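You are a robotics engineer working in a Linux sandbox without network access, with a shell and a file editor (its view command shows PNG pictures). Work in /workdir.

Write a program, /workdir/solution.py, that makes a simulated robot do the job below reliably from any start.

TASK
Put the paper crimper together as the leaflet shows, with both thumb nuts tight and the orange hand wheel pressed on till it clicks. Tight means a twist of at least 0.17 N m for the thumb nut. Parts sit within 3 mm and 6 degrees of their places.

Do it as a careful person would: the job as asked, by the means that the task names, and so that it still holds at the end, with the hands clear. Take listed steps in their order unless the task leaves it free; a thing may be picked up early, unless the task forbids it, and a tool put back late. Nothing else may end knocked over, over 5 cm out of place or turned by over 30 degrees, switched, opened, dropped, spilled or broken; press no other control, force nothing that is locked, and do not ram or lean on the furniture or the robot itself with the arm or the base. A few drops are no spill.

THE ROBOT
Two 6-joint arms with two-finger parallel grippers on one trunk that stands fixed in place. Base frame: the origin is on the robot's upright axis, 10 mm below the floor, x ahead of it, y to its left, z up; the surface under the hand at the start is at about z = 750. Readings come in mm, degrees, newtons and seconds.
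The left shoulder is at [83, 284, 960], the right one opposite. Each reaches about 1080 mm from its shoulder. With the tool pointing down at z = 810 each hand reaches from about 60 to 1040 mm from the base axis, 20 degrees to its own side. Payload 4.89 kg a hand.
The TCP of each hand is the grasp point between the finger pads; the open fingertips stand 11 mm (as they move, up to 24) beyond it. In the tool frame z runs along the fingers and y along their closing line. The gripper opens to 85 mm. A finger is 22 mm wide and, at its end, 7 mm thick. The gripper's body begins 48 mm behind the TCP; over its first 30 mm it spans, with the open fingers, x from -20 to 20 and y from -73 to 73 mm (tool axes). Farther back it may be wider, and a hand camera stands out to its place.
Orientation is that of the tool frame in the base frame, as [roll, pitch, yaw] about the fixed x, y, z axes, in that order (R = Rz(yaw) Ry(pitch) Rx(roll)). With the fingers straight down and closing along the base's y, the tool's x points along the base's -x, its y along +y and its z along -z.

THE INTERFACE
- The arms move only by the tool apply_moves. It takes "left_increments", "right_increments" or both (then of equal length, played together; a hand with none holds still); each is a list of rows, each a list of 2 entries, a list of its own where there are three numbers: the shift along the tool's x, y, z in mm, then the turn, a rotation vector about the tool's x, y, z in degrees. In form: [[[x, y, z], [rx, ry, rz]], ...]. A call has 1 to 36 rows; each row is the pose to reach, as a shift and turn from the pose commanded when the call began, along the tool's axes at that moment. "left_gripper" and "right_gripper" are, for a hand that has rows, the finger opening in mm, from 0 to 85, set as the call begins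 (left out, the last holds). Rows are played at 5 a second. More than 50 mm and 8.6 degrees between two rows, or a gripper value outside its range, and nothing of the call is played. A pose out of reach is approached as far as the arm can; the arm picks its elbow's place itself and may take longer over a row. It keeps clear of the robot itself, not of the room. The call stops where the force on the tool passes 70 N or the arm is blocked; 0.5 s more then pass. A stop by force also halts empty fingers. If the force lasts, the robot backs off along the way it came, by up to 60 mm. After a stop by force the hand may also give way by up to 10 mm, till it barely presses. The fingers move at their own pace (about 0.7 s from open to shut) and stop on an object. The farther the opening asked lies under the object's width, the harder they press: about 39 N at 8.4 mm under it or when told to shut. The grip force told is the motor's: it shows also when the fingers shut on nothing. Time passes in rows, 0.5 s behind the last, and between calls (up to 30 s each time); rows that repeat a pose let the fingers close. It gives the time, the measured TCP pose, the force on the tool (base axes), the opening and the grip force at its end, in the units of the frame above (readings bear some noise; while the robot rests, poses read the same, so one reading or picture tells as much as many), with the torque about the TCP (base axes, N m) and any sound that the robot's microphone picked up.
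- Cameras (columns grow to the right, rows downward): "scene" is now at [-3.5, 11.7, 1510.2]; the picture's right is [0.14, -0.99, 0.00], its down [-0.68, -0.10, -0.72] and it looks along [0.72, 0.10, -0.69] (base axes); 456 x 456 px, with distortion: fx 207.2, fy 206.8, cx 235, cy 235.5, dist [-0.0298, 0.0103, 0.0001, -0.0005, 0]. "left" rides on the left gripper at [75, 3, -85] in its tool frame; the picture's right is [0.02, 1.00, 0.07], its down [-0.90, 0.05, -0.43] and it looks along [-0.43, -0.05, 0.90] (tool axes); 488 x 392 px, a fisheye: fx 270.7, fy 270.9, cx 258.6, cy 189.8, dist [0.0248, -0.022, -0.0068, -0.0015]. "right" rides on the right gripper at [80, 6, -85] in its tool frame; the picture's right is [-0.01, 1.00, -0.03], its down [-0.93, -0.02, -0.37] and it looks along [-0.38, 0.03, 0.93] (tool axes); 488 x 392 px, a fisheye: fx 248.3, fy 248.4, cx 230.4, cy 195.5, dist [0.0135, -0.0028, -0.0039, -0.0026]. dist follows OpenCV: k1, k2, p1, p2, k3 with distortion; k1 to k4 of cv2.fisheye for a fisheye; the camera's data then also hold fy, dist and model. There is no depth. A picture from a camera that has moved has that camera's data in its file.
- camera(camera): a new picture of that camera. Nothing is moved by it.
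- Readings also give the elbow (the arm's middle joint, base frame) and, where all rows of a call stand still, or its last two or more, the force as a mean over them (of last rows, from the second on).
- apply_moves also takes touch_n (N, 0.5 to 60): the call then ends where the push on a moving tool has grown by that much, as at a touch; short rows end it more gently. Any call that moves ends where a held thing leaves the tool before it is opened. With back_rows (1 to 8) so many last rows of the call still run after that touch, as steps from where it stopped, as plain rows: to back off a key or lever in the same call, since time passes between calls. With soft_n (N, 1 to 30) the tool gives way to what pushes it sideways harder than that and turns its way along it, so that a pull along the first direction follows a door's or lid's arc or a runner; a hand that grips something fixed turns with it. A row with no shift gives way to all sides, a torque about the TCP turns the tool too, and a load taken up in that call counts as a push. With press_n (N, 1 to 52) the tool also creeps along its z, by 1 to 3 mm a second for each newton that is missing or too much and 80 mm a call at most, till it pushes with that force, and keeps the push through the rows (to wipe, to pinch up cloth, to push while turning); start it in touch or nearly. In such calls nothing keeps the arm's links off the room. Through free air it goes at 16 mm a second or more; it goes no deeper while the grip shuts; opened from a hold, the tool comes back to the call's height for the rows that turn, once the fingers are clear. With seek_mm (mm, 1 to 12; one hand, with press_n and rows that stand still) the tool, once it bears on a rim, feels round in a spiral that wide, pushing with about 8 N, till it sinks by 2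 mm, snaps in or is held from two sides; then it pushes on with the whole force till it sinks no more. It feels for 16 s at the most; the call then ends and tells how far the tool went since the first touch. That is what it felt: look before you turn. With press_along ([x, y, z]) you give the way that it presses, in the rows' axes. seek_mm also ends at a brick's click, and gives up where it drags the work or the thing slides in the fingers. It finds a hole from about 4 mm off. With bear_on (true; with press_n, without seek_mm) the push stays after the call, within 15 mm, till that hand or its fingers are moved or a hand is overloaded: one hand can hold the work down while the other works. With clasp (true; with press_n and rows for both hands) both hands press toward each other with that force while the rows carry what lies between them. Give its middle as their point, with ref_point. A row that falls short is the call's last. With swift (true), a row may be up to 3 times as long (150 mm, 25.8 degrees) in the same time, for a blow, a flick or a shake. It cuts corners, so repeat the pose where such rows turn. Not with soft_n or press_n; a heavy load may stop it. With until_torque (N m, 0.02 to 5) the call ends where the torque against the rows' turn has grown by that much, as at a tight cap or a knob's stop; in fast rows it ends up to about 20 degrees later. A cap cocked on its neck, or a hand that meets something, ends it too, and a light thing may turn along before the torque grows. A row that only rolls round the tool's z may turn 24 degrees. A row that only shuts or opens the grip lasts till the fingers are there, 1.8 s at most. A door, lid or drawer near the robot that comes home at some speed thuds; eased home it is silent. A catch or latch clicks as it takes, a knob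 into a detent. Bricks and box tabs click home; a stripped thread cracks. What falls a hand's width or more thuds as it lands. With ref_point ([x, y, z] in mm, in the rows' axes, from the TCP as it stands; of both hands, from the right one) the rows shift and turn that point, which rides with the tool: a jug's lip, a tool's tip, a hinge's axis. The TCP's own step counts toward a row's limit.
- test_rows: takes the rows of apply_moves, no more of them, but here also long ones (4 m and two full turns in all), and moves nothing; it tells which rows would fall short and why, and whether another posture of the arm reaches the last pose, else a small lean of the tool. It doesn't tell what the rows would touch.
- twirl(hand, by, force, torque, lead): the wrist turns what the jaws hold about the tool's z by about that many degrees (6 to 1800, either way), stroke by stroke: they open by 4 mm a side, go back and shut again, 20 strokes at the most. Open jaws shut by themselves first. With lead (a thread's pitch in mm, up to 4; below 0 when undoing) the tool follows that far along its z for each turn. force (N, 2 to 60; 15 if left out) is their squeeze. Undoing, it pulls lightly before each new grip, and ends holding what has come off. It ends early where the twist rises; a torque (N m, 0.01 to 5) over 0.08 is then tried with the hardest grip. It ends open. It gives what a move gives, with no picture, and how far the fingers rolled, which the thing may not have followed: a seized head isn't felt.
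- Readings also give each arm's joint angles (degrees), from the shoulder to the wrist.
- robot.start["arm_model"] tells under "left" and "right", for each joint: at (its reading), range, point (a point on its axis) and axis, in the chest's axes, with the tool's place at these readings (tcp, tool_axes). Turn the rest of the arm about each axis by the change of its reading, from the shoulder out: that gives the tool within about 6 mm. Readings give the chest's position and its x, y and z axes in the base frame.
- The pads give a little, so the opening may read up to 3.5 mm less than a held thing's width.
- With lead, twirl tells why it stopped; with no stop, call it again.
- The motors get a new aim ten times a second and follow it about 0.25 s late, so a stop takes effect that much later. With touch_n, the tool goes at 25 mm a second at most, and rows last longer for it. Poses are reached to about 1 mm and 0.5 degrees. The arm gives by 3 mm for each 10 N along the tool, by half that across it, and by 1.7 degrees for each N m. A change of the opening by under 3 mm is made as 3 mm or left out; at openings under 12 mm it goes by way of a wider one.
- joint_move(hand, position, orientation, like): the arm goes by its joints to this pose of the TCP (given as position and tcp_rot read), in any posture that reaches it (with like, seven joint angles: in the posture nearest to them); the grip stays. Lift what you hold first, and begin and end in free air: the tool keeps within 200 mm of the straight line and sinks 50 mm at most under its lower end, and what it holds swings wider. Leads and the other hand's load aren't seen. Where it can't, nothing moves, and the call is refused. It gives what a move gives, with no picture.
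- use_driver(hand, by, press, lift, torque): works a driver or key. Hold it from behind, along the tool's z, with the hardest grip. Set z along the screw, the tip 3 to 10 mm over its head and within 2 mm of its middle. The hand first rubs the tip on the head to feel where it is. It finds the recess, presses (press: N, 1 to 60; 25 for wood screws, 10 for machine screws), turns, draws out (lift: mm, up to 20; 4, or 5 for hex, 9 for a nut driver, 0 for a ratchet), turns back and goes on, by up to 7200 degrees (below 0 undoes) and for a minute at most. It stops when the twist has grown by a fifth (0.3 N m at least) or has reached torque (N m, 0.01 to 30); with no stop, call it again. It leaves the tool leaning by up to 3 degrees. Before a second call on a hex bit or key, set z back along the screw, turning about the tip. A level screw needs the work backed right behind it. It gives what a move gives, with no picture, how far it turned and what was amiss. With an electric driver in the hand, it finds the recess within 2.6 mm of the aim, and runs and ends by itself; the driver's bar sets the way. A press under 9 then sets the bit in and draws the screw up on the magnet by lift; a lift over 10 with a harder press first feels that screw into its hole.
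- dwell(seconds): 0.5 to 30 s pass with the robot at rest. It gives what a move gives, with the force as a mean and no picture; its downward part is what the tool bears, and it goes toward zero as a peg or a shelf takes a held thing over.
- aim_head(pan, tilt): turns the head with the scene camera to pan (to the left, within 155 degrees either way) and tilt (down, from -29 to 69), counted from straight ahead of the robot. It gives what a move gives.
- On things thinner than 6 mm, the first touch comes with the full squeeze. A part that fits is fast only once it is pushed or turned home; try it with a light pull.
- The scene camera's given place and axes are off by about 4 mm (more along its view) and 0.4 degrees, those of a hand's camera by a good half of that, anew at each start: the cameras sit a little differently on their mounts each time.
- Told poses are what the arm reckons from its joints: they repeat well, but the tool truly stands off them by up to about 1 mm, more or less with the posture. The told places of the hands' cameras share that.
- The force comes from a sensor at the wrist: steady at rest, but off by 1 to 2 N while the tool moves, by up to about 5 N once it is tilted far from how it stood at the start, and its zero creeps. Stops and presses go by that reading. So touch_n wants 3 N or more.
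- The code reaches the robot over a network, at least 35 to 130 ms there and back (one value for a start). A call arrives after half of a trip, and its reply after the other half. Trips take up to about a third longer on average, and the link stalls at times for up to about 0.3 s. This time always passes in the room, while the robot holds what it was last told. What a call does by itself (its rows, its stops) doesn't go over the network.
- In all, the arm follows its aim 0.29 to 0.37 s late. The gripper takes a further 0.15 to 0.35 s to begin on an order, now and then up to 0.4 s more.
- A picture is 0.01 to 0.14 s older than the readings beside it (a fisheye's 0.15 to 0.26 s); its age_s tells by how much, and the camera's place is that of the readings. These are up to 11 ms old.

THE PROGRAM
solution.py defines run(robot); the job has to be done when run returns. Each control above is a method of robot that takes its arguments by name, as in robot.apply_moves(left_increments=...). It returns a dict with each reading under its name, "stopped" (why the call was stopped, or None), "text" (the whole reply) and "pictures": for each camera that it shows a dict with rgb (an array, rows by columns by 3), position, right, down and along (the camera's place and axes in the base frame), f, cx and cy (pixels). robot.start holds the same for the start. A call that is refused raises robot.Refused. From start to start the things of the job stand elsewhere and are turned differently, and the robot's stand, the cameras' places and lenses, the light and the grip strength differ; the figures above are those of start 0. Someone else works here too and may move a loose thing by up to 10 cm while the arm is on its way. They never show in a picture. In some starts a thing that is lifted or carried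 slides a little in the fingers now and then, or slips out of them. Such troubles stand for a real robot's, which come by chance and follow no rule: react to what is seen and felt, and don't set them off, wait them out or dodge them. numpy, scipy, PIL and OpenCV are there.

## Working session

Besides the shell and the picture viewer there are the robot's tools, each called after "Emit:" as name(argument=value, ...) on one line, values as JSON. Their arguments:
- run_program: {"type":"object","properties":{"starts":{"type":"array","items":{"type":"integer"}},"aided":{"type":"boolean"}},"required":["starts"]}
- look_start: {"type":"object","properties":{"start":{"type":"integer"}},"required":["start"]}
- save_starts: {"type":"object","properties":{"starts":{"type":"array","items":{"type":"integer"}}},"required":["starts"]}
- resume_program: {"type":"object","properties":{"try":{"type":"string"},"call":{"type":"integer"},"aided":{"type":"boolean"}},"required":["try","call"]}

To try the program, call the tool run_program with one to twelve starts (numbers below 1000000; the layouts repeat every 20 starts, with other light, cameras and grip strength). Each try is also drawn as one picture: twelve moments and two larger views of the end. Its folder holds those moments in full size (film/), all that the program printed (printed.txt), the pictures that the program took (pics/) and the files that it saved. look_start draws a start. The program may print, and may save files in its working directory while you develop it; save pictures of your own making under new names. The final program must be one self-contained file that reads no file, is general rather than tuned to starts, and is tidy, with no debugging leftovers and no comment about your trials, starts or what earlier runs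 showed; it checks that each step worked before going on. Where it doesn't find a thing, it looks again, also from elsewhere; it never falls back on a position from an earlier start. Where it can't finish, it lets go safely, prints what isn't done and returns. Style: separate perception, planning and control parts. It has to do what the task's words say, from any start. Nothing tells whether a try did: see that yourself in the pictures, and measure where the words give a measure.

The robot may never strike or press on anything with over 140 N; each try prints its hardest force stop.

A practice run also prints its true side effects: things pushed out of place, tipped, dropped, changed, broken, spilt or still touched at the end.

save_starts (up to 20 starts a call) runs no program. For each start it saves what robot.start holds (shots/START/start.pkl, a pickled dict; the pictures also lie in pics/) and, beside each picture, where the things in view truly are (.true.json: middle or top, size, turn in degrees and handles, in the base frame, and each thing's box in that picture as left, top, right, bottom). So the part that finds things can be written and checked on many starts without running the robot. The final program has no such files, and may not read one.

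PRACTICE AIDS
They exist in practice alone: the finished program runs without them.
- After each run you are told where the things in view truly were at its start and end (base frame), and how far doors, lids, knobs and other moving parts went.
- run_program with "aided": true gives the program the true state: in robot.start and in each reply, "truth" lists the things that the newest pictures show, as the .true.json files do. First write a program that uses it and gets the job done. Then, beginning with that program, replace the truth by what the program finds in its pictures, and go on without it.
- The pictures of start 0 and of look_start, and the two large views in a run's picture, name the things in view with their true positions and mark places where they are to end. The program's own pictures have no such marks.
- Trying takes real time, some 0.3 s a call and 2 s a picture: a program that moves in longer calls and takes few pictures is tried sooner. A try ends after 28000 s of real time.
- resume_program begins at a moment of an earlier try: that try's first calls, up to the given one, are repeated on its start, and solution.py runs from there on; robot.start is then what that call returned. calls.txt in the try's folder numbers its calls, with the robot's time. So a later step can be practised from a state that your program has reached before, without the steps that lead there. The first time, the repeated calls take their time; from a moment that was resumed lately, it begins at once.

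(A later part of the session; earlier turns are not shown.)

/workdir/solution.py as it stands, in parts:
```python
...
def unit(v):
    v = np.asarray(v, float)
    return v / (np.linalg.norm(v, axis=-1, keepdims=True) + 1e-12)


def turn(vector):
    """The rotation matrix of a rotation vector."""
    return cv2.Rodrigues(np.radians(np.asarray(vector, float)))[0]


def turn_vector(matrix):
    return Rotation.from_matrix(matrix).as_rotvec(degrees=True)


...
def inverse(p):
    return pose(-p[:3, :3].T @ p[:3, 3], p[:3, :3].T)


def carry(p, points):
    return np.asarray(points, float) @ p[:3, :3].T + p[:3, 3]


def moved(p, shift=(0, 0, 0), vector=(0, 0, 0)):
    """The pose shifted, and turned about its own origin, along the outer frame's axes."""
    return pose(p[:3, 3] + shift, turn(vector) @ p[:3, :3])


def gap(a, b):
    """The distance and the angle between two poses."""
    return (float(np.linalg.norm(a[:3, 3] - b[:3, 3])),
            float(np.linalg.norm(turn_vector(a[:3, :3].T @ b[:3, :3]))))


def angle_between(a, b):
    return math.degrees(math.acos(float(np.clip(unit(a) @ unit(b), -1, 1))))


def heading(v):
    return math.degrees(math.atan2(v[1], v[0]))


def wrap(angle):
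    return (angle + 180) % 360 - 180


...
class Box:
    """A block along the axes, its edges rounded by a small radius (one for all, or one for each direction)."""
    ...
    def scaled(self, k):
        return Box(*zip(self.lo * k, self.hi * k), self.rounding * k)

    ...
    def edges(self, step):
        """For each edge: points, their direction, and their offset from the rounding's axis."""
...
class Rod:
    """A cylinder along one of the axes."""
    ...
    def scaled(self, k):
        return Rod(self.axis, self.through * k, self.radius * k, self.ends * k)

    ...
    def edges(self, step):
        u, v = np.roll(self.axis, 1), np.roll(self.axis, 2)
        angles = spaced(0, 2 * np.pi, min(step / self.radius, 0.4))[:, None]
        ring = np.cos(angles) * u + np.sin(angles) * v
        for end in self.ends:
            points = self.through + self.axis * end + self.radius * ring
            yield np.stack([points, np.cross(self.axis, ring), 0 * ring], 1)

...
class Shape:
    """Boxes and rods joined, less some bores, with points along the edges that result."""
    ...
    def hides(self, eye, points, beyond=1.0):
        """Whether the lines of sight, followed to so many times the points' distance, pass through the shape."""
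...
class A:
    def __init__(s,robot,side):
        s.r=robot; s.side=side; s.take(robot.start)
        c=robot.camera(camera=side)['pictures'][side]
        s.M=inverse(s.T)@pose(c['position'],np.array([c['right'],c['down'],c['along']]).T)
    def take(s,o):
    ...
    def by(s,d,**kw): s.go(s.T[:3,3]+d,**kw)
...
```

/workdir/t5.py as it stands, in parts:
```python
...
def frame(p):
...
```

View /workdir/v/a.png

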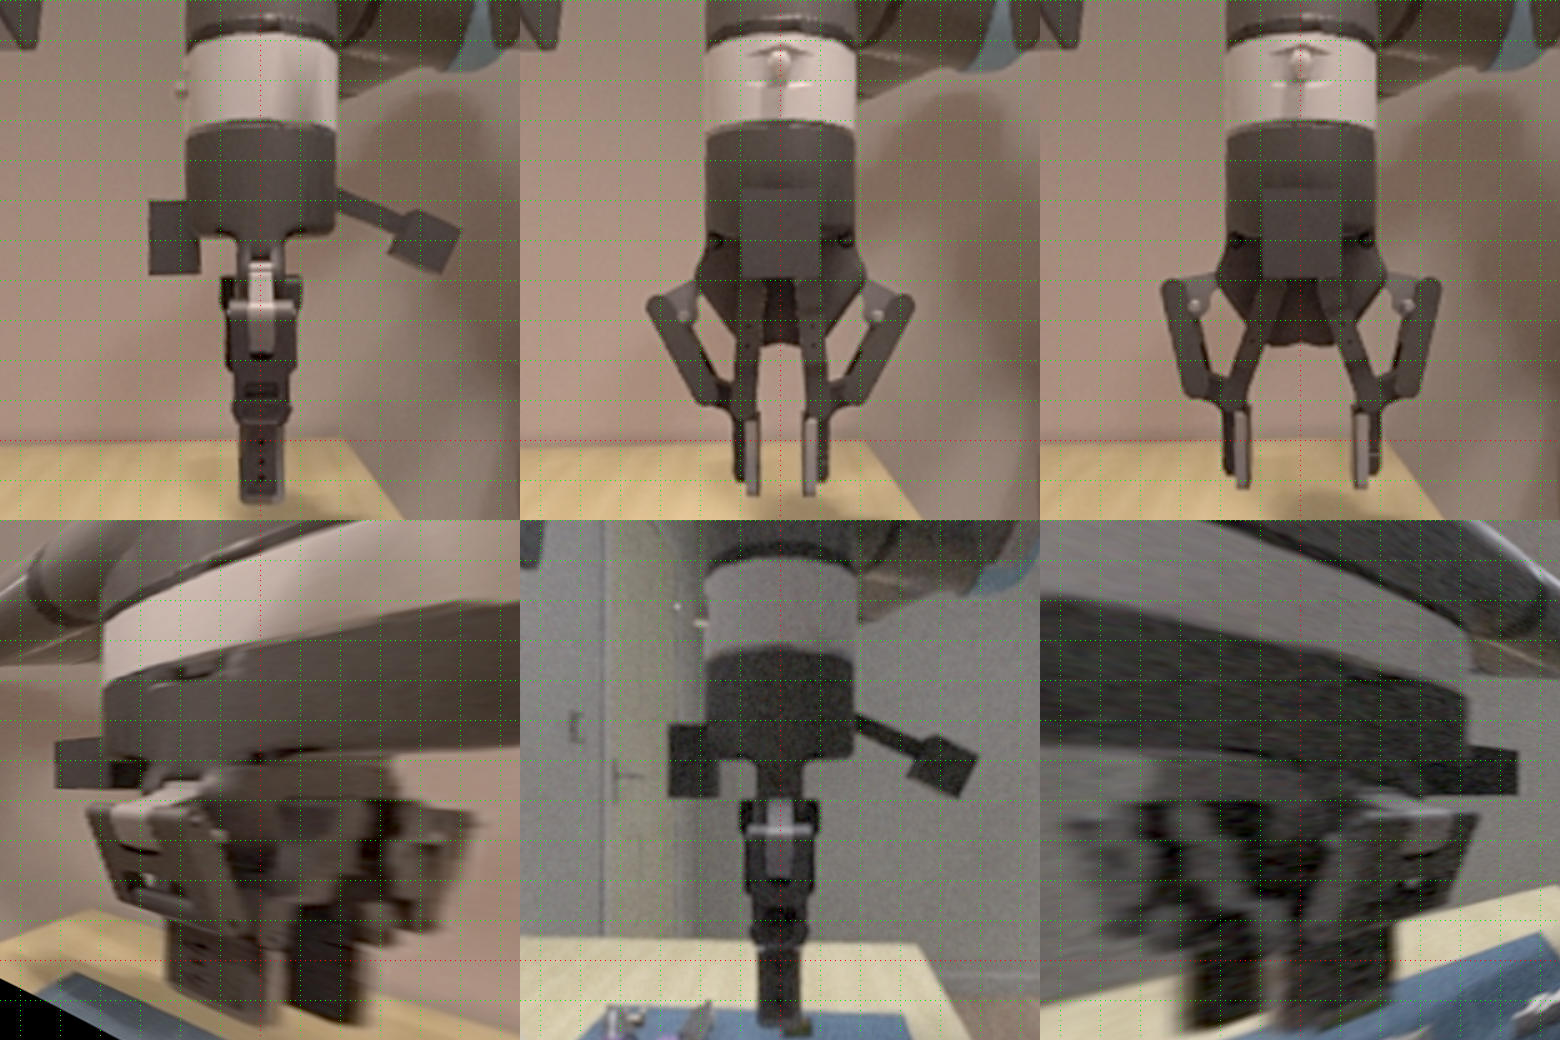

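```bash
cd /workdir; cat > src/10_kit.py <<'E'


# ======================================================================================
# The kit and the gripper
#
# The kit's sizes are nominal ones; its common scale is measured at the start. The frame's
# x runs along the rollers toward the hand wheel, its y away from the feed plate, and its
# origin lies on the board under the rollers' middle. A part's origin is its middle, and
# its axes are the frame's once it is in place (the wheel's z points away from its hub).
# ======================================================================================

SIDES = (-1, 1)
POST_X, POST_Y, POST_TOP, STUD_TOP = 60.0, 18.0, 80.0, 99.5
PEDESTAL_Y, PEDESTAL_TOP, PIN_TOP = -47.0, 46.0, 51.0
LOWER_AXIS, UPPER_AXIS = 40.0, 64.0
SHORT_END, LONG_END = 70.5, 86.0
BOARD_THICKNESS = 12.0


def frame_shape():
    solids = [Box((-74.8, 74.8), (-67.8, 39.8), (2.2, 10.4)),
              Box((-22.2, 22.2), (-56.2, -38.0), (10.4, PEDESTAL_TOP), (3.5, 3.5, 2.5))]
    for side in SIDES:
        xs = (side * 54.7, side * 65.8)
        solids += [Box(xs, (s * 11.1, s * 24.9), (7, POST_TOP), 1.2) for s in SIDES]
        solids += [Box(xs, (-POST_Y, POST_Y), (7, 25.5)),
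                   Rod(Z, (side * POST_X, -side * POST_Y, 0), 3, (POST_TOP, STUD_TOP - 1)),
                   Rod(Z, (side * 14, PEDESTAL_Y, 0), 2.3, (PEDESTAL_TOP, PIN_TOP - 1))]
    return Shape(solids, step=2.5)


def board_shape():
    return Shape([Box((-330, 330), (-160, 160), (-BOARD_THICKNESS, 0))], step=8)


def bearing_shape(height, grooves):
    zs = (-height / 2, height / 2)
    cheeks = [Box((side * 6.5, side * 9.5), (-15, 15), zs) for side in SIDES]
    return Shape([Box((-6.5, 6.5), (-10.7, 10.7), zs)] + cheeks,
                 [Rod(X, (0, 0, side * height / 2), 4.2, (-9.5, 9.5)) for side in grooves], step=1.4)


def roller_shape(end):
    return Shape([Rod(X, (0, 0, 0), 11.4, (-33.3, 33.3)), Rod(X, (0, 0, 0), 5.8, (-50, 50)),
                  Rod(X, (0, 0, 0), 3.8, (-SHORT_END, end))], step=2)


def bridge_shape():
    return Shape([Box((-72, 72), (-26, 26), (-4, 4), (0, 0, 4))],
                 [Rod(Z, (side * POST_X, -side * POST_Y, 0), 3.5, (-4, 4)) for side in SIDES], step=2.5)


def plate_shape():
    lips = [Box((side * 33.3, side * 36), (-17, 17), (0.5, 5.5)) for side in SIDES]
    return Shape([Box((-36, 36), (-17, 17), (-5.5, 0.5))] + lips,
                 [Rod(Z, (side * 14, 0, 0), 2.7, (-5.5, 0.5)) for side in SIDES], step=1.8)


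def nut_shape():
    return Shape([Rod(Z, (0, 0, 0), 12.35, (-3, 7)), Rod(Z, (0, 0, 0), 7, (-7, -3))],
                 [Rod(Z, (0, 0, 0), 2.8, (-7, 7))], step=1.4)


def wheel_shape():
    return Shape([Rod(Z, (0, 0, 0), 21, (-4, 10)), Rod(Z, (0, 0, 0), 9, (-10, -4))],
                 [Rod(Z, (0, 0, 0), 4, (-10, 4))], step=1.8)


def tip_reach(opening):
    """How far the fingertips stand beyond the TCP: they swing forward as they close."""
    return math.sqrt(57.1 ** 2 - (opening / 2 - 4.9) ** 2) - 32.9


def gripper_shape(opening):
    half, tip = opening / 2, tip_reach(opening)
    solids = [Box((-20, 20), (-73, 73), (-102, -60)), Box((-20, 20), (-22, 22), (-60, -48)),
              Rod(Z, (0, 0, 0), 40, (-260, -102)),
              Box((-56, -20), (-20, 20), (-120, -83)), Box((58, 106), (-24, 24), (-120, -79))]
    for s in SIDES:
        solids += [Box((-11, 11), (s * half, s * (half + 7)), (tip - 42, tip)),
                   Box((-9, 9), (s * (half + 7), s * (half + 13.5)), (tip - 42, tip - 6)),
                   Box((-14, 14), (s * half, s * (half + 32)), (tip - 58, tip - 42)),
                   Box((-19.5, 19.5), (s * half * 0.6, s * min(half + 48, 75)), (-61, tip - 58))]
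    return Shape(solids, step=4)
E
cat > src/20_vision.py <<'E'


# ======================================================================================
# Perception: pictures, and fitting shapes to their edges
# ======================================================================================

EDGE_WAYS = 8


def told_camera(picture):
    u, _, vt = np.linalg.svd(np.array([picture["right"], picture["down"], picture["along"]], float).T)
    return pose(picture["position"], u @ vt)


def sample(image, pixels, mode=cv2.INTER_LINEAR):
    """The image's values at a table (or a list) of pixel places."""
    table = np.float32(pixels if pixels.ndim == 3 else pixels[None])
    values = cv2.remap(image, table[..., 0], table[..., 1], mode, borderMode=cv2.BORDER_REPLICATE)
    return values if pixels.ndim == 3 else values[0]


class Picture:
    """A picture with its lens."""

    def __init__(self, data):
        self.rgb = np.asarray(data["rgb"], np.uint8)
        self.focal = np.array([data["f"], data.get("fy", data["f"])], float)
        self.centre = np.array([data["cx"], data["cy"]], float)
        self.dist = np.array(data.get("dist", [0] * 5), float)
        self.fisheye = data.get("model") == "fisheye"

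    def project(self, points):
        """Pixel places of points given in the camera's axes."""
        radius = np.hypot(points[..., 0], points[..., 1]) + 1e-9
        bent = np.arctan2(radius, points[..., 2])
        terms = self.dist
        if not self.fisheye:
            bent, terms = np.tan(np.minimum(bent, 1.3)), self.dist[[0, 1, 4]]
        bent = bent * np.polyval([*terms[::-1], 1], bent * bent)
        return points[..., :2] * (bent / radius)[..., None] * self.focal + self.centre

    def covers(self, pixels):
        inside = ((pixels > 4) & (pixels < np.array(self.rgb.shape[1::-1]) - 5)).all(-1)
        return inside & (np.linalg.norm((pixels - self.centre) / self.focal, axis=-1) < 0.98)

    @functools.cached_property
    def smooth(self):
        """The picture lightly blurred, with its colours stressed against its brightness."""
        image = self.rgb.astype(np.float32) / 255
        grey = (image @ np.float32([0.3, 0.55, 0.15]))[..., None]
        return cv2.GaussianBlur(grey + 1.5 * (image - grey), (0, 0), 0.7)

    @functools.cached_property
    def edge_maps(self):
        """For each of some directions, how clearly an edge with that normal passes near each pixel (0 to 255)."""
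        level = cv2.blur(self.smooth.mean(2), (7, 7)) + 0.05
        du, dv = (cv2.Sobel(self.smooth, -1, *order) / 8 for order in ((1, 0), (0, 1)))
        slopes = [np.linalg.norm(du * math.cos(a) + dv * math.sin(a), axis=2) / level
                  for a in np.arange(EDGE_WAYS) * np.pi / EDGE_WAYS]
        maps = []
        for i, slope in enumerate(slopes):
            across = slopes[i - EDGE_WAYS // 2]
            clear = np.maximum(slope - 1.5 * across - 0.015, 0) / (slope + 0.06)
            maps.append(cv2.GaussianBlur(clear, (0, 0), 0.9))
        return np.uint8(np.array(maps) * 255)

    def find_edges(self, pixels, normals, radius):
        """How far along each normal the likeliest edge lies, and how clear it is (0 to 1)."""
        steps = np.arange(-radius - 1, radius + 1.01, 0.5)
        line = pixels[:, None] + steps[None, :, None] * normals[:, None]
        sideways = (normals[:, ::-1] * (-1, 1))[:, None]
        profile = sum(sample(self.smooth, line + k * sideways, cv2.INTER_CUBIC) for k in (-1, 0, 1)) / 3
        level = np.abs(profile.mean((1, 2)))[:, None] + 0.05
        slope = np.linalg.norm(profile[:, 2:] - profile[:, :-2], axis=2) / level
        before, here, after, steps = slope[:, :-2], slope[:, 1:-1], slope[:, 2:], steps[2:-2]
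        merit = ((here > before) & (here >= after)) * np.sqrt(here) * np.exp(-(steps / radius) ** 2)
        best = np.arange(len(merit)), merit.argmax(1)
        clarity = (merit[best] > 0) * np.clip((here[best] - 0.03) / 0.12, 0, 1)
        bend = np.minimum(before[best] - 2 * here[best] + after[best], -1e-9)
        return np.where(clarity > 0, steps[best[1]] + (before[best] - after[best]) / (4 * bend), 0), clarity


class View:
    """A picture, the pose that it was taken from, and the (shape, pose) of things known to block the sight."""

    def __init__(self, picture, camera, blockers=()):
        self.picture, self.camera, self.blockers = picture, camera, list(blockers)
        self.eye = camera[:3, 3]

    def project(self, points):
        return self.picture.project((points - self.eye) @ self.camera[:3, :3])

    def shows(self, points):
        seen = self.picture.covers(self.project(points))
        for shape, place in self.blockers:
            back = inverse(place)
            seen &= ~shape.hides(carry(back, self.eye), carry(back, points))
        return seen

    def past(self, blockers):
        return View(self.picture, self.camera, self.blockers + list(blockers))

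    def relative_to(self, origin):
        back = inverse(origin)
        return View(self.picture, back @ self.camera, [(shape, back @ place) for shape, place in self.blockers])

    def slopes(self, points):
        """How many pixels each point's image moves for a millimetre along each axis."""
        return (self.project(points[..., None, :] + 0.01 * np.eye(3)) - self.project(points)[..., None, :]) * 100


class Outline:
    """Where a view should show the edges of a shape at a pose."""

    def __init__(self, view, shape, place):
        self.view, self.shape, self.place = view, shape, place
        points, ways, facing = shape.edges(carry(inverse(place), view.eye))
        points, ways = carry(place, points[facing]), ways[facing] @ place[:3, :3].T
        seen = view.shows(points)
        self.share = float(seen.mean()) if len(seen) else 0.0
        self.points, self.ways = points[seen], ways[seen]
        self.pixels = view.project(self.points)
        along = view.project(self.points + 0.1 * self.ways) - self.pixels
        self.normals = unit(along)[:, ::-1] * (1, -1)
        self.lengths = np.linalg.norm(np.cross(self.ways, unit(self.points - view.eye)), axis=1)

    def __len__(self):
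        return len(self.points)

    def measure(self, radius):
        """For each point: pixels moved across its edge per mm along each axis, pixels to go, and a weight."""
        offsets, clarity = self.view.picture.find_edges(self.pixels, self.normals, radius)
        return np.einsum("nij,nj->ni", self.view.slopes(self.points), self.normals), offsets, clarity * self.lengths


def rigid_columns(points, slopes, origin):
    """How edge offsets change with a shift along, and a turn about, the axes of a pose."""
    axes = origin[:3, :3]
    return np.hstack([slopes @ axes, np.radians(np.cross(points - origin[:3, 3], slopes)) @ axes])


def robust_step(columns, offsets, weights, radius, so_far, spread):
    """The change of parameters that best explains the offsets, stray edges aside, within a prior spread."""
    prior = 1 / np.square(spread)
    step = np.zeros(len(prior))
    for width in (1.0, 0.7, 0.5, 0.4, 0.4):
        trust = weights / (1 + ((offsets - columns @ step) / (width * radius)) ** 2) ** 2
        step = np.linalg.solve(columns.T @ (columns * trust[:, None]) + np.diag(prior),
                               columns.T @ (trust * offsets) - prior * so_far)
    return step


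def refine(shape, views, start, spread, radii=(4, 3, 2, 2, 1.5)):
    """The pose near the start whose edges fit the views; spread is the likely shift and turn along each axis."""
    place, total = start, np.zeros(6)
    for radius in radii:
        outlines = [o for o in (Outline(view, shape, place) for view in views) if len(o)]
        if not outlines:
            break
        slopes, offsets, weights = (np.concatenate(c) for c in zip(*(o.measure(radius) for o in outlines)))
        columns = rigid_columns(np.vstack([o.points for o in outlines]), slopes, pose(place[:3, 3]))
        step = robust_step(columns, offsets, weights, radius, total, spread)
        place, total = moved(place, step[:3], step[3:]), total + step
    return place


def edge_support(shape, views, place):
    """The share of a shape's edges that the views show where they should be."""
    found = expected = 0.0
    for view in views:
        outline = Outline(view, shape, place)
        if len(outline):
            offsets, clarity = view.picture.find_edges(outline.pixels, outline.normals, 2)
            found += (np.sqrt(clarity) * np.exp(-(offsets / 1.2) ** 2)) @ outline.lengths
            expected += outline.lengths.sum()
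    return found / max(expected, 20)


class Calibration:
    """The frame's pose, the kit's scale, each camera's mount error and each arm's offset, fitted together."""

    def __init__(self, frame, scale):
        self.frame, self.scale = frame, scale
        self.mounts, self.offsets = np.zeros((2, 6)), np.zeros((2, 3))
        self.views, self.touches = [], {}

    def mount_error(self, arm):
        return pose(self.mounts[arm, :3], turn(self.mounts[arm, 3:]))

    def corrected(self, arm, view):
        return View(view.picture, moved(view.camera @ self.mount_error(arm), self.offsets[arm]), view.blockers)

    def fit(self, radii):
        """Uses views (arm, uncorrected view) and touches (arm: told height of the pedestal's top)."""
        spread = np.r_[[30] * 4, 0.05, np.tile([2, 2, 2, 0.3, 0.3, 0.3], 2), [0.7] * 6]
        for radius in radii:
            shape = frame_shape().scaled(self.scale)
            rows = [self._edge_rows(arm, self.corrected(arm, view), shape, radius) for arm, view in self.views]
            rows += [self._touch_row(arm, height) for arm, height in self.touches.items()]
            so_far = np.r_[np.zeros(5), self.mounts.ravel(), self.offsets.ravel()]
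            step = robust_step(*(np.concatenate(c) for c in zip(*rows)), radius, so_far, spread)
            self.frame = moved(self.frame, step[:3], step[3] * Z)
            self.scale *= 1 + step[4]
            self.mounts += step[5:17].reshape(2, 6)
            self.offsets += step[17:].reshape(2, 3)

    def supports(self):
        shape = frame_shape().scaled(self.scale)
        return [edge_support(shape, [self.corrected(arm, view)], self.frame) for arm, view in self.views]

    def _edge_rows(self, arm, view, shape, radius):
        outline = Outline(view, shape, self.frame)
        columns = np.zeros((len(outline), 23))
        if not len(outline):
            return columns, np.zeros(0), np.zeros(0)
        slopes, offsets, weights = outline.measure(radius)
        columns[:, :4] = rigid_columns(outline.points, slopes, pose(self.frame[:3, 3]))[:, [0, 1, 2, 5]]
        columns[:, 4] = (slopes * (outline.points - self.frame[:3, 3])).sum(1)
        columns[:, 5 + 6 * arm:11 + 6 * arm] = -rigid_columns(outline.points, slopes, view.camera)
        columns[:, 17 + 3 * arm:20 + 3 * arm] = -slopes
        return columns, offsets, weights

    def _touch_row(self, arm, height):
        columns = np.zeros((1, 23))
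        columns[0, [2, 4, 19 + 3 * arm]] = 1, PEDESTAL_TOP * self.scale, -1
        miss = height + self.offsets[arm, 2] - self.frame[2, 3] - PEDESTAL_TOP * self.scale
        return 0.1 * columns, np.array([0.1 * miss]), np.array([3e5])
E
cat > src/50_control.py <<'E'


# ======================================================================================
# Control: one hand's moves and senses
# ======================================================================================

ARMS = ("left", "right")
DOWN = np.diag([-1.0, 1.0, -1.0])
WIDE_OPEN = 85.0


class Setback(Exception):
    """A step did not work out."""


def pointing(yaw, tilt=0.0):
    """Tool axes: fingers down, tilted toward the camera's side, and the whole turned about the upright."""
    return turn(yaw * Z) @ turn(tilt * Y) @ DOWN


def lean_and_yaw(axes):
    """Tool axes as a turn about the upright followed by a lean (a level rotation vector)."""
    lean = unit(np.cross(-Z, axes[:, 2])) * angle_between(-Z, axes[:, 2])
    return lean, heading((turn(-lean) @ axes @ DOWN)[:, 0])


class Hand:
    def __init__(self, robot, arm):
        self.robot, self.arm, self.name = robot, arm, ARMS[arm]
        self.side = 1 if self.name == "left" else -1
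        self.shoulder = np.array(robot.start["arm_model"][self.name]["point"][0]) + robot.start["chest position"]
        self.offset, self.mount_error = np.zeros(3), np.eye(4)
        self.reply = robot.start
        self.mount = inverse(self.pose) @ told_camera(robot.start["pictures"][self.name])

    @property
    def pose(self):
        axes = Rotation.from_euler("xyz", self.reply[self.name + "_tcp_rot"], degrees=True).as_matrix()
        return pose(self.offset + self.reply[self.name + "_position"], axes)

    @property
    def opening(self):
        return float(np.clip(self.reply[self.name + "_grip_width"], 0, WIDE_OPEN))

    @property
    def force(self):
        return np.array(self.reply[self.name + "_wrist_force"], float)

    def wrist_turn(self, tool):
        """How far the wrist stands from the middle of its range at this pose."""
        return wrap(lean_and_yaw(tool[:3, :3])[1] - heading(tool[:3, 3] - self.shoulder))

    def way(self, start, goal, step):
        """Poses along a straight line, the wrist turning by way of the middle of its range."""
        (lean0, yaw0), (lean1, yaw1) = lean_and_yaw(start[:3, :3]), lean_and_yaw(goal[:3, :3])
        swing = self.wrist_turn(goal) - self.wrist_turn(start)
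        swing += wrap(yaw1 - yaw0 - swing)
        angle = math.hypot(swing, np.linalg.norm(lean1 - lean0))
        count = max(1, math.ceil(gap(start, goal)[0] / step), math.ceil(angle / 7))
        return [pose(start[:3, 3] + t * (goal[:3, 3] - start[:3, 3]),
                     turn(lean0 + t * (lean1 - lean0)) @ pointing(yaw0 + t * swing))
                for t in np.arange(1, count + 1) / count]

    def rows(self, poses):
        back = inverse(self.pose)
        return [[(back @ p)[:3, 3].tolist(), turn_vector((back @ p)[:3, :3]).tolist()] for p in poses]

    def play(self, poses, opening=None, **options):
        """Goes through the poses. Tells whether the robot stopped on the way."""
        for first in range(0, len(poses), 30):
            batch = poses[first:first + 30]
            arguments = {self.name + "_increments": self.rows(self.way(self.pose, batch[0], 48)[:-1] + batch)}
            if opening is not None:
                arguments[self.name + "_gripper"] = float(np.clip(opening, 0, WIDE_OPEN))
            self.reply = self.robot.apply_moves(**arguments, **options)
            if self.reply["stopped"]:
                return True
        return False

    def go(self, *goals, step=40.0, rest=1, opening=None):
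        """Moves through free air, by straight lines from goal to goal."""
        poses = [self.pose]
        for goal in goals:
            poses += self.way(poses[-1], goal, step) + [goal]
        stopped = self.play(poses[1:] + [goals[-1]] * (rest - 1), opening)
        distance, angle = gap(self.pose, goals[-1])
        if stopped or distance > 8 or angle > 4:
            raise Setback(f"the {self.name} hand fell short by {distance:.0f} mm and {angle:.0f} degrees")

    def settle(self, goal):
        """Moves a short way, and makes up for what the arm falls short by."""
        for _ in range(3):
            distance, angle = gap(self.pose, goal)
            if distance < 0.2 and angle < 0.15:
                break
            self.go(goal, step=10, rest=2)

    def feel(self, shift, force, step=2.0):
        """Moves until the push grows by that force. Tells whether it did."""
        return self.play(self.way(self.pose, moved(self.pose, shift), step), touch_n=force)

    def grip(self, opening):
        self.play([self.pose], opening)
        self.rest()

    def rest(self):
        self.reply = self.robot.dwell(seconds=0.5)

    def aiming(self, target, distance, axes):
        """The tool pose with these axes whose camera looks at the target from that far."""
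        return pose(target - axes @ carry(self.mount, distance * Z), axes)

    def look(self):
        data = self.robot.camera(camera=self.name)["pictures"][self.name]
        camera = moved(told_camera(data) @ self.mount_error, self.offset)
        return View(Picture(data), camera, [(gripper_shape(self.opening), self.pose)])
E
cat > x_collect.py <<'E'
import pickle
np.set_printoptions(precision=2,suppress=True,linewidth=160)
def run(robot):
    D=dict(start={k:v for k,v in robot.start.items() if k!='pictures'},views=[]); truth={}
    cam=robot.camera
    def note(o):
        for t in o.get('truth',[]): truth[(t['name'],tuple(np.round(np.array(t['centre'])/8)))]=t
    note(robot.start)
    hands=[Hand(robot,0),Hand(robot,1)]
    park=lambda h:h.go(pose((430,h.side*470,1050),DOWN),opening=85)
    def snap(h,tag):
        o=robot.camera(camera=h.name); note(o); d=o['pictures'][h.name]
        D['views'].append(dict(tag=tag,arm=h.arm,data=d,tool=h.pose,w=h.opening,truth=o['truth']))
        return View(Picture(d),told_camera(d),[(gripper_shape(h.opening),h.pose)])
    for h in hands: park(h)
    robot.aim_head(pan=0,tilt=50); o=robot.camera(camera='scene'); D['scene']=o['pictures']['scene']; note(o)
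    t=[t for t in truth.values() if t['name']=='crimper frame'][0]; k=t['size'][0]/150
    F=pose(t['centre'],turn(Z*t['yaw']))@pose((0,14*k,-49.75*k))
    cal=Calibration(F,k)
    for h in hands:
        y0=heading(F[:3,1])
        for yaw,tilt,d in[(-80,-20,225),(-80,15,210),(0,20,210),(0,-25,230),(80,-20,225),(80,15,210)]:
            h.go(h.aiming(carry(F,(0,-10,45)),d,pointing(y0+yaw*h.side,tilt)),rest=3); cal.views.append((h.arm,snap(h,'cal')))
        cal.fit((6,4,3,2,2))
        top=carry(cal.frame,np.array([0,PEDESTAL_Y,PEDESTAL_TOP])*cal.scale)
        h.go(pose(top+100*Z,pointing(y0)),opening=0); h.go(pose(top+30*Z,pointing(y0)),rest=2)
        h.feel(-12*Z,4,1); h.play([moved(h.pose,-Z)]*2); cal.touches[h.arm]=h.pose[2,3]-tip_reach(0); print('touch',cal.touches[h.arm]-top[2],h.force)
        h.go(pose(top+150*Z,pointing(y0)),opening=None)
        for x,y,tilt in[(70,50,15),(70,-125,0),(240,-125,15),(240,50,0)]:
            h.go(h.aiming(carry(F,(-x*h.side,y,0)),300,pointing(y0,tilt)),rest=3,opening=85); snap(h,'survey')
        park(h)
    cal.fit((2,2,1.5)); print(cal.frame[:3,3],cal.scale,cal.mounts,cal.offsets,np.array(cal.supports()))
    D['cal']=dict(frame=cal.frame,scale=cal.scale,mounts=cal.mounts,offsets=cal.offsets,touches=cal.touches); D['truth']=list(truth.values())
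    pickle.dump(D,open('log.pkl','wb'))
E
cat src/*.py x_collect.py > solution.py
```

```text
(no output)
```

Emit:
run_program(starts=[0,1], aided=true)

```text
start 0: the program crashed; ended at 4 s after 2 calls; force stops 0; side effects: none; picture: runs/007_start0/film.png
truly, at the start (base frame, mm): brass bearing middle [504.0, 306.0, 768.0], turned 89.0 degrees; brass bearing middle [450.0, 8.0, 768.0], turned 163.0 degrees; white bearing middle [499.0, 165.0, 773.0], turned -143.0 degrees; white bearing middle [440.0, 115.0, 773.0], turned -56.0 degrees; black bearing middle [467.0, 74.0, 769.0], turned -26.0 degrees; black bearing middle [672.0, 114.0, 769.0], turned -48.0 degrees; long roller middle [595.0, 271.0, 776.0], turned 4.0 degrees; short roller middle [661.0, 283.0, 772.0], turned -25.0 degrees; crimper bridge middle [689.0, -156.0, 772.0], turned -84.0 degrees; feed plate middle [596.0, -120.0, 773.0], turned -89.0 degrees; hand wheel middle [489.0, -26.0, 771.0], turned -61.0 degrees; thumb nut middle [538.0, -70.0, 768.0], turned 70.0 degrees; thumb nut middle [532.0, -145.0, 768.0], turned -26.0 degrees; crimper frame middle [593.0, 60.0, 808.0], turned -86.0 degrees; blue project board middle [569.0, 58.0, 764.0], turned -86.0 degrees; leaflet middle [861.0, 76.0, 883.0], turned -81.0 degrees
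truly, at the end (base frame, mm): brass bearing middle [504.0, 306.0, 768.0], turned 89.0 degrees; brass bearing middle [450.0, 8.0, 768.0], turned 163.0 degrees; white bearing middle [499.0, 165.0, 773.0], turned -143.0 degrees; white bearing middle [440.0, 115.0, 773.0], turned -56.0 degrees; black bearing middle [467.0, 74.0, 769.0], turned -26.0 degrees; black bearing middle [672.0, 114.0, 769.0], turned -48.0 degrees; long roller middle [595.0, 271.0, 776.0], turned 4.0 degrees; short roller middle [661.0, 283.0, 772.0], turned -25.0 degrees; crimper bridge middle [689.0, -156.0, 772.0], turned -84.0 degrees; feed plate middle [596.0, -120.0, 773.0], turned -89.0 degrees; hand wheel middle [489.0, -26.0, 771.0], turned -61.0 degrees; thumb nut middle [538.0, -70.0, 768.0], turned 70.0 degrees; thumb nut middle [532.0, -145.0, 768.0], turned -26.0 degrees
Traceback (most recent call last):
  File "solution.py", line 665, in run
    for h in hands: park(h)
                    ~~~~^^^
  File "solution.py", line 660, in <lambda>
    park=lambda h:h.go(pose((430,h.side*470,1050),DOWN),opening=85)
                  ~~~~^^^^^^^^^^^^^^^^^^^^^^^^^^^^^^^^^^^^^^^^^^^^^
  File "solution.py", line 622, in go
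    raise Setback(f"the {self.name} hand fell short by {distance:.0f} mm and {angle:.0f} degrees")
<run_path>.Setback: the right hand fell short by 43 mm and 1 degrees

start 1: the program ran to its end; ended at 90 s after 56 calls; force stops 0; side effects: none; picture: runs/007_start1/film.png
truly, at the start (base frame, mm): brass bearing middle [408.0, -121.0, 756.0], turned -11.0 degrees; brass bearing middle [595.0, 17.0, 756.0], turned -147.0 degrees; white bearing middle [443.0, 209.0, 761.0], turned -28.0 degrees; white bearing middle [616.0, 124.0, 761.0], turned -11.0 degrees; black bearing middle [430.0, 253.0, 757.0], turned 174.0 degrees; black bearing middle [302.0, 4.0, 751.0], turned 127.0 degrees; long roller middle [521.0, 214.0, 765.0], turned -2.0 degrees; short roller middle [588.0, 219.0, 765.0], turned -2.0 degrees; crimper bridge middle [575.0, -209.0, 760.0], turned -109.0 degrees; feed plate middle [479.0, -181.0, 761.0], turned 80.0 degrees; hand wheel middle [374.0, -293.0, 759.0], turned 85.0 degrees; thumb nut middle [417.0, -228.0, 756.0], turned 54.0 degrees; thumb nut middle [399.0, -13.0, 756.0], turned -173.0 degrees; crimper frame middle [496.0, 1.0, 797.0], turned -92.0 degrees; leaflet middle [771.0, -83.0, 871.0], turned -87.0 degrees; blue project board middle [471.0, 2.0, 752.0], turned -92.0 degrees
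truly, at the end (base frame, mm): brass bearing middle [408.0, -121.0, 756.0], turned -11.0 degrees; brass bearing middle [595.0, 17.0, 756.0], turned -147.0 degrees; white bearing middle [443.0, 209.0, 761.0], turned -28.0 degrees; white bearing middle [616.0, 124.0, 761.0], turned -11.0 degrees; black bearing middle [430.0, 253.0, 757.0], turned 174.0 degrees; black bearing middle [302.0, 4.0, 751.0], turned 126.0 degrees; long roller middle [521.0, 214.0, 765.0], turned -2.0 degrees; short roller middle [588.0, 219.0, 765.0], turned -2.0 degrees; crimper bridge middle [575.0, -209.0, 760.0], turned -109.0 degrees; feed plate middle [479.0, -181.0, 761.0], turned 80.0 degrees; hand wheel middle [374.0, -293.0, 759.0], turned 85.0 degrees; thumb nut middle [417.0, -228.0, 756.0], turned 54.0 degrees; thumb nut middle [399.0, -13.0, 756.0], turned -173.0 degrees
touch -0.08936631744109036 [0.5 0.9 2.8]
touch 0.0 [ 0.3 -1.   3.7]
[509.43   0.53 749.15] 0.9599895329223199 [[0. 0. 0. 0. 0. 0.]
 [0. 0. 0. 0. 0. 0.]] [[ 0.  0. -0.]
 [ 0.  0. -0.]] [0. 0. 0. 0. 0. 0. 0. 0. 0. 0. 0. 0.]
```

```bash
cd /workdir; python3 - <<'E'
s=open('src/10_kit.py').read()
s=s.replace('''def gripper_shape(opening):
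''','''CAMERA_HOUSING = Shape([Box((58, 106), (-24, 24), (-120, -79))], step=6)


def gripper_shape(opening):
''').replace('''              Rod(Z, (0, 0, 0), 40, (-260, -102)),
              Box((-56, -20), (-20, 20), (-120, -83)), Box((58, 106), (-24, 24), (-120, -79))]''','''              Rod(Z, (0, 0, 0), 40, (-260, -102)), Box((-56, -20), (-20, 20), (-120, -83))]''')
open('src/10_kit.py','w').write(s)
E
cat > dev.py <<'E'


import pickle
np.set_printoptions(precision=2,suppress=True,linewidth=160)
def extra(o): return [l for l in o['text'].split('\n') if not l.startswith(('left_','right_','chest','head pan','t:')) and 'joints allow' not in l]
_play=Hand.play
def play(self,poses,opening=None,**kw):
    r=_play(self,poses,opening,**kw); ex=[e for e in extra(self.reply) if 'changed by as much' not in e]
    if ex or (not kw and gap(self.pose,poses[-1])[0]>2): print('  PLAY',self.name,self.reply['t'],self.pose[:3,3]-poses[-1][:3,3],self.reply[self.name+'_joint angles'],ex)
    return r
Hand.play=play
E
cat src/*.py dev.py x_collect.py > solution.py
```

```text
(no output)
```

Emit:
run_program(starts=[0], aided=true)

```text
start 0: the program crashed; ended at 5 s after 2 calls; force stops 0; side effects: none; picture: runs/008_start0/film.png
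truly, at the start (base frame, mm): brass bearing middle [504.0, 306.0, 768.0], turned 89.0 degrees; brass bearing middle [450.0, 8.0, 768.0], turned 163.0 degrees; white bearing middle [499.0, 165.0, 773.0], turned -143.0 degrees; white bearing middle [440.0, 115.0, 773.0], turned -56.0 degrees; black bearing middle [467.0, 74.0, 769.0], turned -26.0 degrees; black bearing middle [672.0, 114.0, 769.0], turned -48.0 degrees; long roller middle [595.0, 271.0, 776.0], turned 4.0 degrees; short roller middle [661.0, 283.0, 772.0], turned -25.0 degrees; crimper bridge middle [689.0, -156.0, 772.0], turned -84.0 degrees; feed plate middle [596.0, -120.0, 773.0], turned -89.0 degrees; hand wheel middle [489.0, -26.0, 771.0], turned -61.0 degrees; thumb nut middle [538.0, -70.0, 768.0], turned 70.0 degrees; thumb nut middle [532.0, -145.0, 768.0], turned -26.0 degrees; crimper frame middle [593.0, 60.0, 808.0], turned -86.0 degrees; blue project board middle [569.0, 58.0, 764.0], turned -86.0 degrees; leaflet middle [861.0, 76.0, 883.0], turned -81.0 degrees
truly, at the end (base frame, mm): brass bearing middle [504.0, 306.0, 768.0], turned 89.0 degrees; brass bearing middle [450.0, 8.0, 768.0], turned 163.0 degrees; white bearing middle [499.0, 165.0, 773.0], turned -143.0 degrees; white bearing middle [440.0, 115.0, 773.0], turned -56.0 degrees; black bearing middle [467.0, 74.0, 769.0], turned -26.0 degrees; black bearing middle [672.0, 114.0, 769.0], turned -48.0 degrees; long roller middle [595.0, 271.0, 776.0], turned 4.0 degrees; short roller middle [661.0, 283.0, 772.0], turned -25.0 degrees; crimper bridge middle [689.0, -156.0, 772.0], turned -84.0 degrees; feed plate middle [596.0, -120.0, 773.0], turned -89.0 degrees; hand wheel middle [489.0, -26.0, 771.0], turned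 -61.0 degrees; thumb nut middle [538.0, -70.0, 768.0], turned 70.0 degrees; thumb nut middle [532.0, -145.0, 768.0], turned -26.0 degrees
  PLAY right 4.5 [23.8 36.  -4.1] [-22.3, -15.6, 0.0, 117.6, 102.2, 89.5, -22.4] ['the right forearm leant on something, up to 44 N', 'stops so far: 1', 'stopped in row 11 (right hand): the arm was blocked; the commanded pose is now the measured one']
Traceback (most recent call last):
  File "solution.py", line 678, in run
    for h in hands: park(h)
                    ~~~~^^^
  File "solution.py", line 673, in <lambda>
    park=lambda h:h.go(pose((430,h.side*470,1050),DOWN),opening=85)
                  ~~~~^^^^^^^^^^^^^^^^^^^^^^^^^^^^^^^^^^^^^^^^^^^^^
  File "solution.py", line 624, in go
    raise Setback(f"the {self.name} hand fell short by {distance:.0f} mm and {angle:.0f} degrees")
<run_path>.Setback: the right hand fell short by 43 mm and 1 degrees
```

```bash
cd /workdir
python3 - <<'E'
s=open('x_collect.py').read()
s=s.replace("pose((430,h.side*470,1050),DOWN)","pose(F[:3,3]+(-100,h.side*320,290),DOWN)").replace("    for h in hands: park(h)\n","")
open('x_collect.py','w').write(s)
E
cat src/*.py dev.py x_collect.py > solution.py
```

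```text
(no output)
```

Emit:
run_program(starts=[0,1], aided=true)

```text
start 0: the program ran to its end; ended at 86 s after 54 calls; force stops 0; side effects: none; picture: runs/009_start0/film.png
truly, at the start (base frame, mm): brass bearing middle [504.0, 306.0, 768.0], turned 89.0 degrees; brass bearing middle [450.0, 8.0, 768.0], turned 163.0 degrees; white bearing middle [499.0, 165.0, 773.0], turned -143.0 degrees; white bearing middle [440.0, 115.0, 773.0], turned -56.0 degrees; black bearing middle [467.0, 74.0, 769.0], turned -26.0 degrees; black bearing middle [672.0, 114.0, 769.0], turned -48.0 degrees; long roller middle [595.0, 271.0, 776.0], turned 4.0 degrees; short roller middle [661.0, 283.0, 772.0], turned -25.0 degrees; crimper bridge middle [689.0, -156.0, 772.0], turned -84.0 degrees; feed plate middle [596.0, -120.0, 773.0], turned -89.0 degrees; hand wheel middle [489.0, -26.0, 771.0], turned -61.0 degrees; thumb nut middle [538.0, -70.0, 768.0], turned 70.0 degrees; thumb nut middle [532.0, -145.0, 768.0], turned -26.0 degrees; crimper frame middle [593.0, 60.0, 808.0], turned -86.0 degrees; blue project board middle [569.0, 58.0, 764.0], turned -86.0 degrees; leaflet middle [861.0, 76.0, 883.0], turned -81.0 degrees
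truly, at the end (base frame, mm): brass bearing middle [504.0, 306.0, 768.0], turned 89.0 degrees; brass bearing middle [450.0, 8.0, 768.0], turned 163.0 degrees; white bearing middle [499.0, 165.0, 773.0], turned -143.0 degrees; white bearing middle [440.0, 115.0, 773.0], turned -56.0 degrees; black bearing middle [467.0, 74.0, 769.0], turned -26.0 degrees; black bearing middle [672.0, 114.0, 769.0], turned -48.0 degrees; long roller middle [595.0, 271.0, 776.0], turned 4.0 degrees; short roller middle [661.0, 283.0, 772.0], turned -25.0 degrees; crimper bridge middle [689.0, -156.0, 772.0], turned -84.0 degrees; feed plate middle [596.0, -120.0, 773.0], turned -89.0 degrees; hand wheel middle [489.0, -26.0, 771.0], turned -61.0 degrees; thumb nut middle [538.0, -70.0, 768.0], turned 70.0 degrees; thumb nut middle [532.0, -145.0, 768.0], turned -26.0 degrees; crimper frame middle [593.0, 60.0, 808.0], turned -86.0 degrees; blue project board middle [569.0, 58.0, 764.0], turned -86.0 degrees
touch 0.10502049007106962 [0.  0.2 2.8]
touch -0.565083029027619 [ 0.3 -0.4  3. ]
[606.84  60.78 761.08] 0.9484534789912215 [[-1.29  0.51 -0.36  0.04  0.3   0.28]
 [-0.41  2.08 -0.6   0.12  0.23  0.1 ]] [[-0.24  0.22 -0.3 ]
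 [ 0.24 -0.22  0.3 ]] [0.79 0.71 0.74 0.79 0.77 0.73 0.72 0.7  0.75 0.76 0.68 0.73]

start 1: the program crashed; ended at 18 s after 11 calls; force stops 0; side effects: none; picture: runs/009_start1/film.png
truly, at the start (base frame, mm): brass bearing middle [408.0, -121.0, 756.0], turned -11.0 degrees; brass bearing middle [595.0, 17.0, 756.0], turned -147.0 degrees; white bearing middle [443.0, 209.0, 761.0], turned -28.0 degrees; white bearing middle [616.0, 124.0, 761.0], turned -11.0 degrees; black bearing middle [430.0, 253.0, 757.0], turned 174.0 degrees; black bearing middle [302.0, 4.0, 751.0], turned 127.0 degrees; long roller middle [521.0, 214.0, 765.0], turned -2.0 degrees; short roller middle [588.0, 219.0, 765.0], turned -2.0 degrees; crimper bridge middle [575.0, -209.0, 760.0], turned -109.0 degrees; feed plate middle [479.0, -181.0, 761.0], turned 80.0 degrees; hand wheel middle [374.0, -293.0, 759.0], turned 85.0 degrees; thumb nut middle [417.0, -228.0, 756.0], turned 54.0 degrees; thumb nut middle [399.0, -13.0, 756.0], turned -173.0 degrees; crimper frame middle [496.0, 1.0, 797.0], turned -92.0 degrees; leaflet middle [771.0, -83.0, 871.0], turned -87.0 degrees; blue project board middle [471.0, 2.0, 752.0], turned -92.0 degrees
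truly, at the end (base frame, mm): brass bearing middle [408.0, -121.0, 756.0], turned -11.0 degrees; brass bearing middle [595.0, 17.0, 756.0], turned -147.0 degrees; white bearing middle [443.0, 209.0, 761.0], turned -28.0 degrees; white bearing middle [616.0, 124.0, 761.0], turned -11.0 degrees; black bearing middle [430.0, 253.0, 757.0], turned 174.0 degrees; black bearing middle [302.0, 4.0, 751.0], turned 127.0 degrees; long roller middle [521.0, 214.0, 765.0], turned -2.0 degrees; short roller middle [588.0, 219.0, 765.0], turned -2.0 degrees; crimper bridge middle [575.0, -209.0, 760.0], turned -109.0 degrees; feed plate middle [479.0, -181.0, 761.0], turned 80.0 degrees; hand wheel middle [374.0, -293.0, 759.0], turned 85.0 degrees; thumb nut middle [417.0, -228.0, 756.0], turned 54.0 degrees; thumb nut middle [399.0, -13.0, 756.0], turned -173.0 degrees; crimper frame middle [496.0, 1.0, 797.0], turned -92.0 degrees; blue project board middle [471.0, 2.0, 752.0], turned -92.0 degrees; leaflet middle [771.0, -83.0, 871.0], turned -87.0 degrees
  PLAY left 18.0 [-3.23  3.57  0.57] [42.9, 33.1, 0.0, 83.8, 107.8, 107.1, 117.9] ['left hand out of reach, approached as far as the arm can: row 13 (row 13: the arm would meet the other arm; short by 5.0 mm and 4.0 degrees)']
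Traceback (most recent call last):
  File "solution.py", line 685, in run
    h.go(h.aiming(carry(F,(0,-10,45)),d,pointing(y0+yaw*h.side,tilt)),rest=3); cal.views.append((h.arm,snap(h,'cal')))
    ~~~~^^^^^^^^^^^^^^^^^^^^^^^^^^^^^^^^^^^^^^^^^^^^^^^^^^^^^^^^^^^^^^^^^^^^^
  File "solution.py", line 624, in go
    raise Setback(f"the {self.name} hand fell short by {distance:.0f} mm and {angle:.0f} degrees")
<run_path>.Setback: the left hand fell short by 5 mm and 4 degrees
```

```bash
cd /workdir; sed -i 's/^    cal=Calibration(F,k)/    cal=Calibration(F,k)\n    for h in hands: park(h)/' x_collect.py; cat src/*.py dev.py x_collect.py > solution.py
```

```text
(no output)
```

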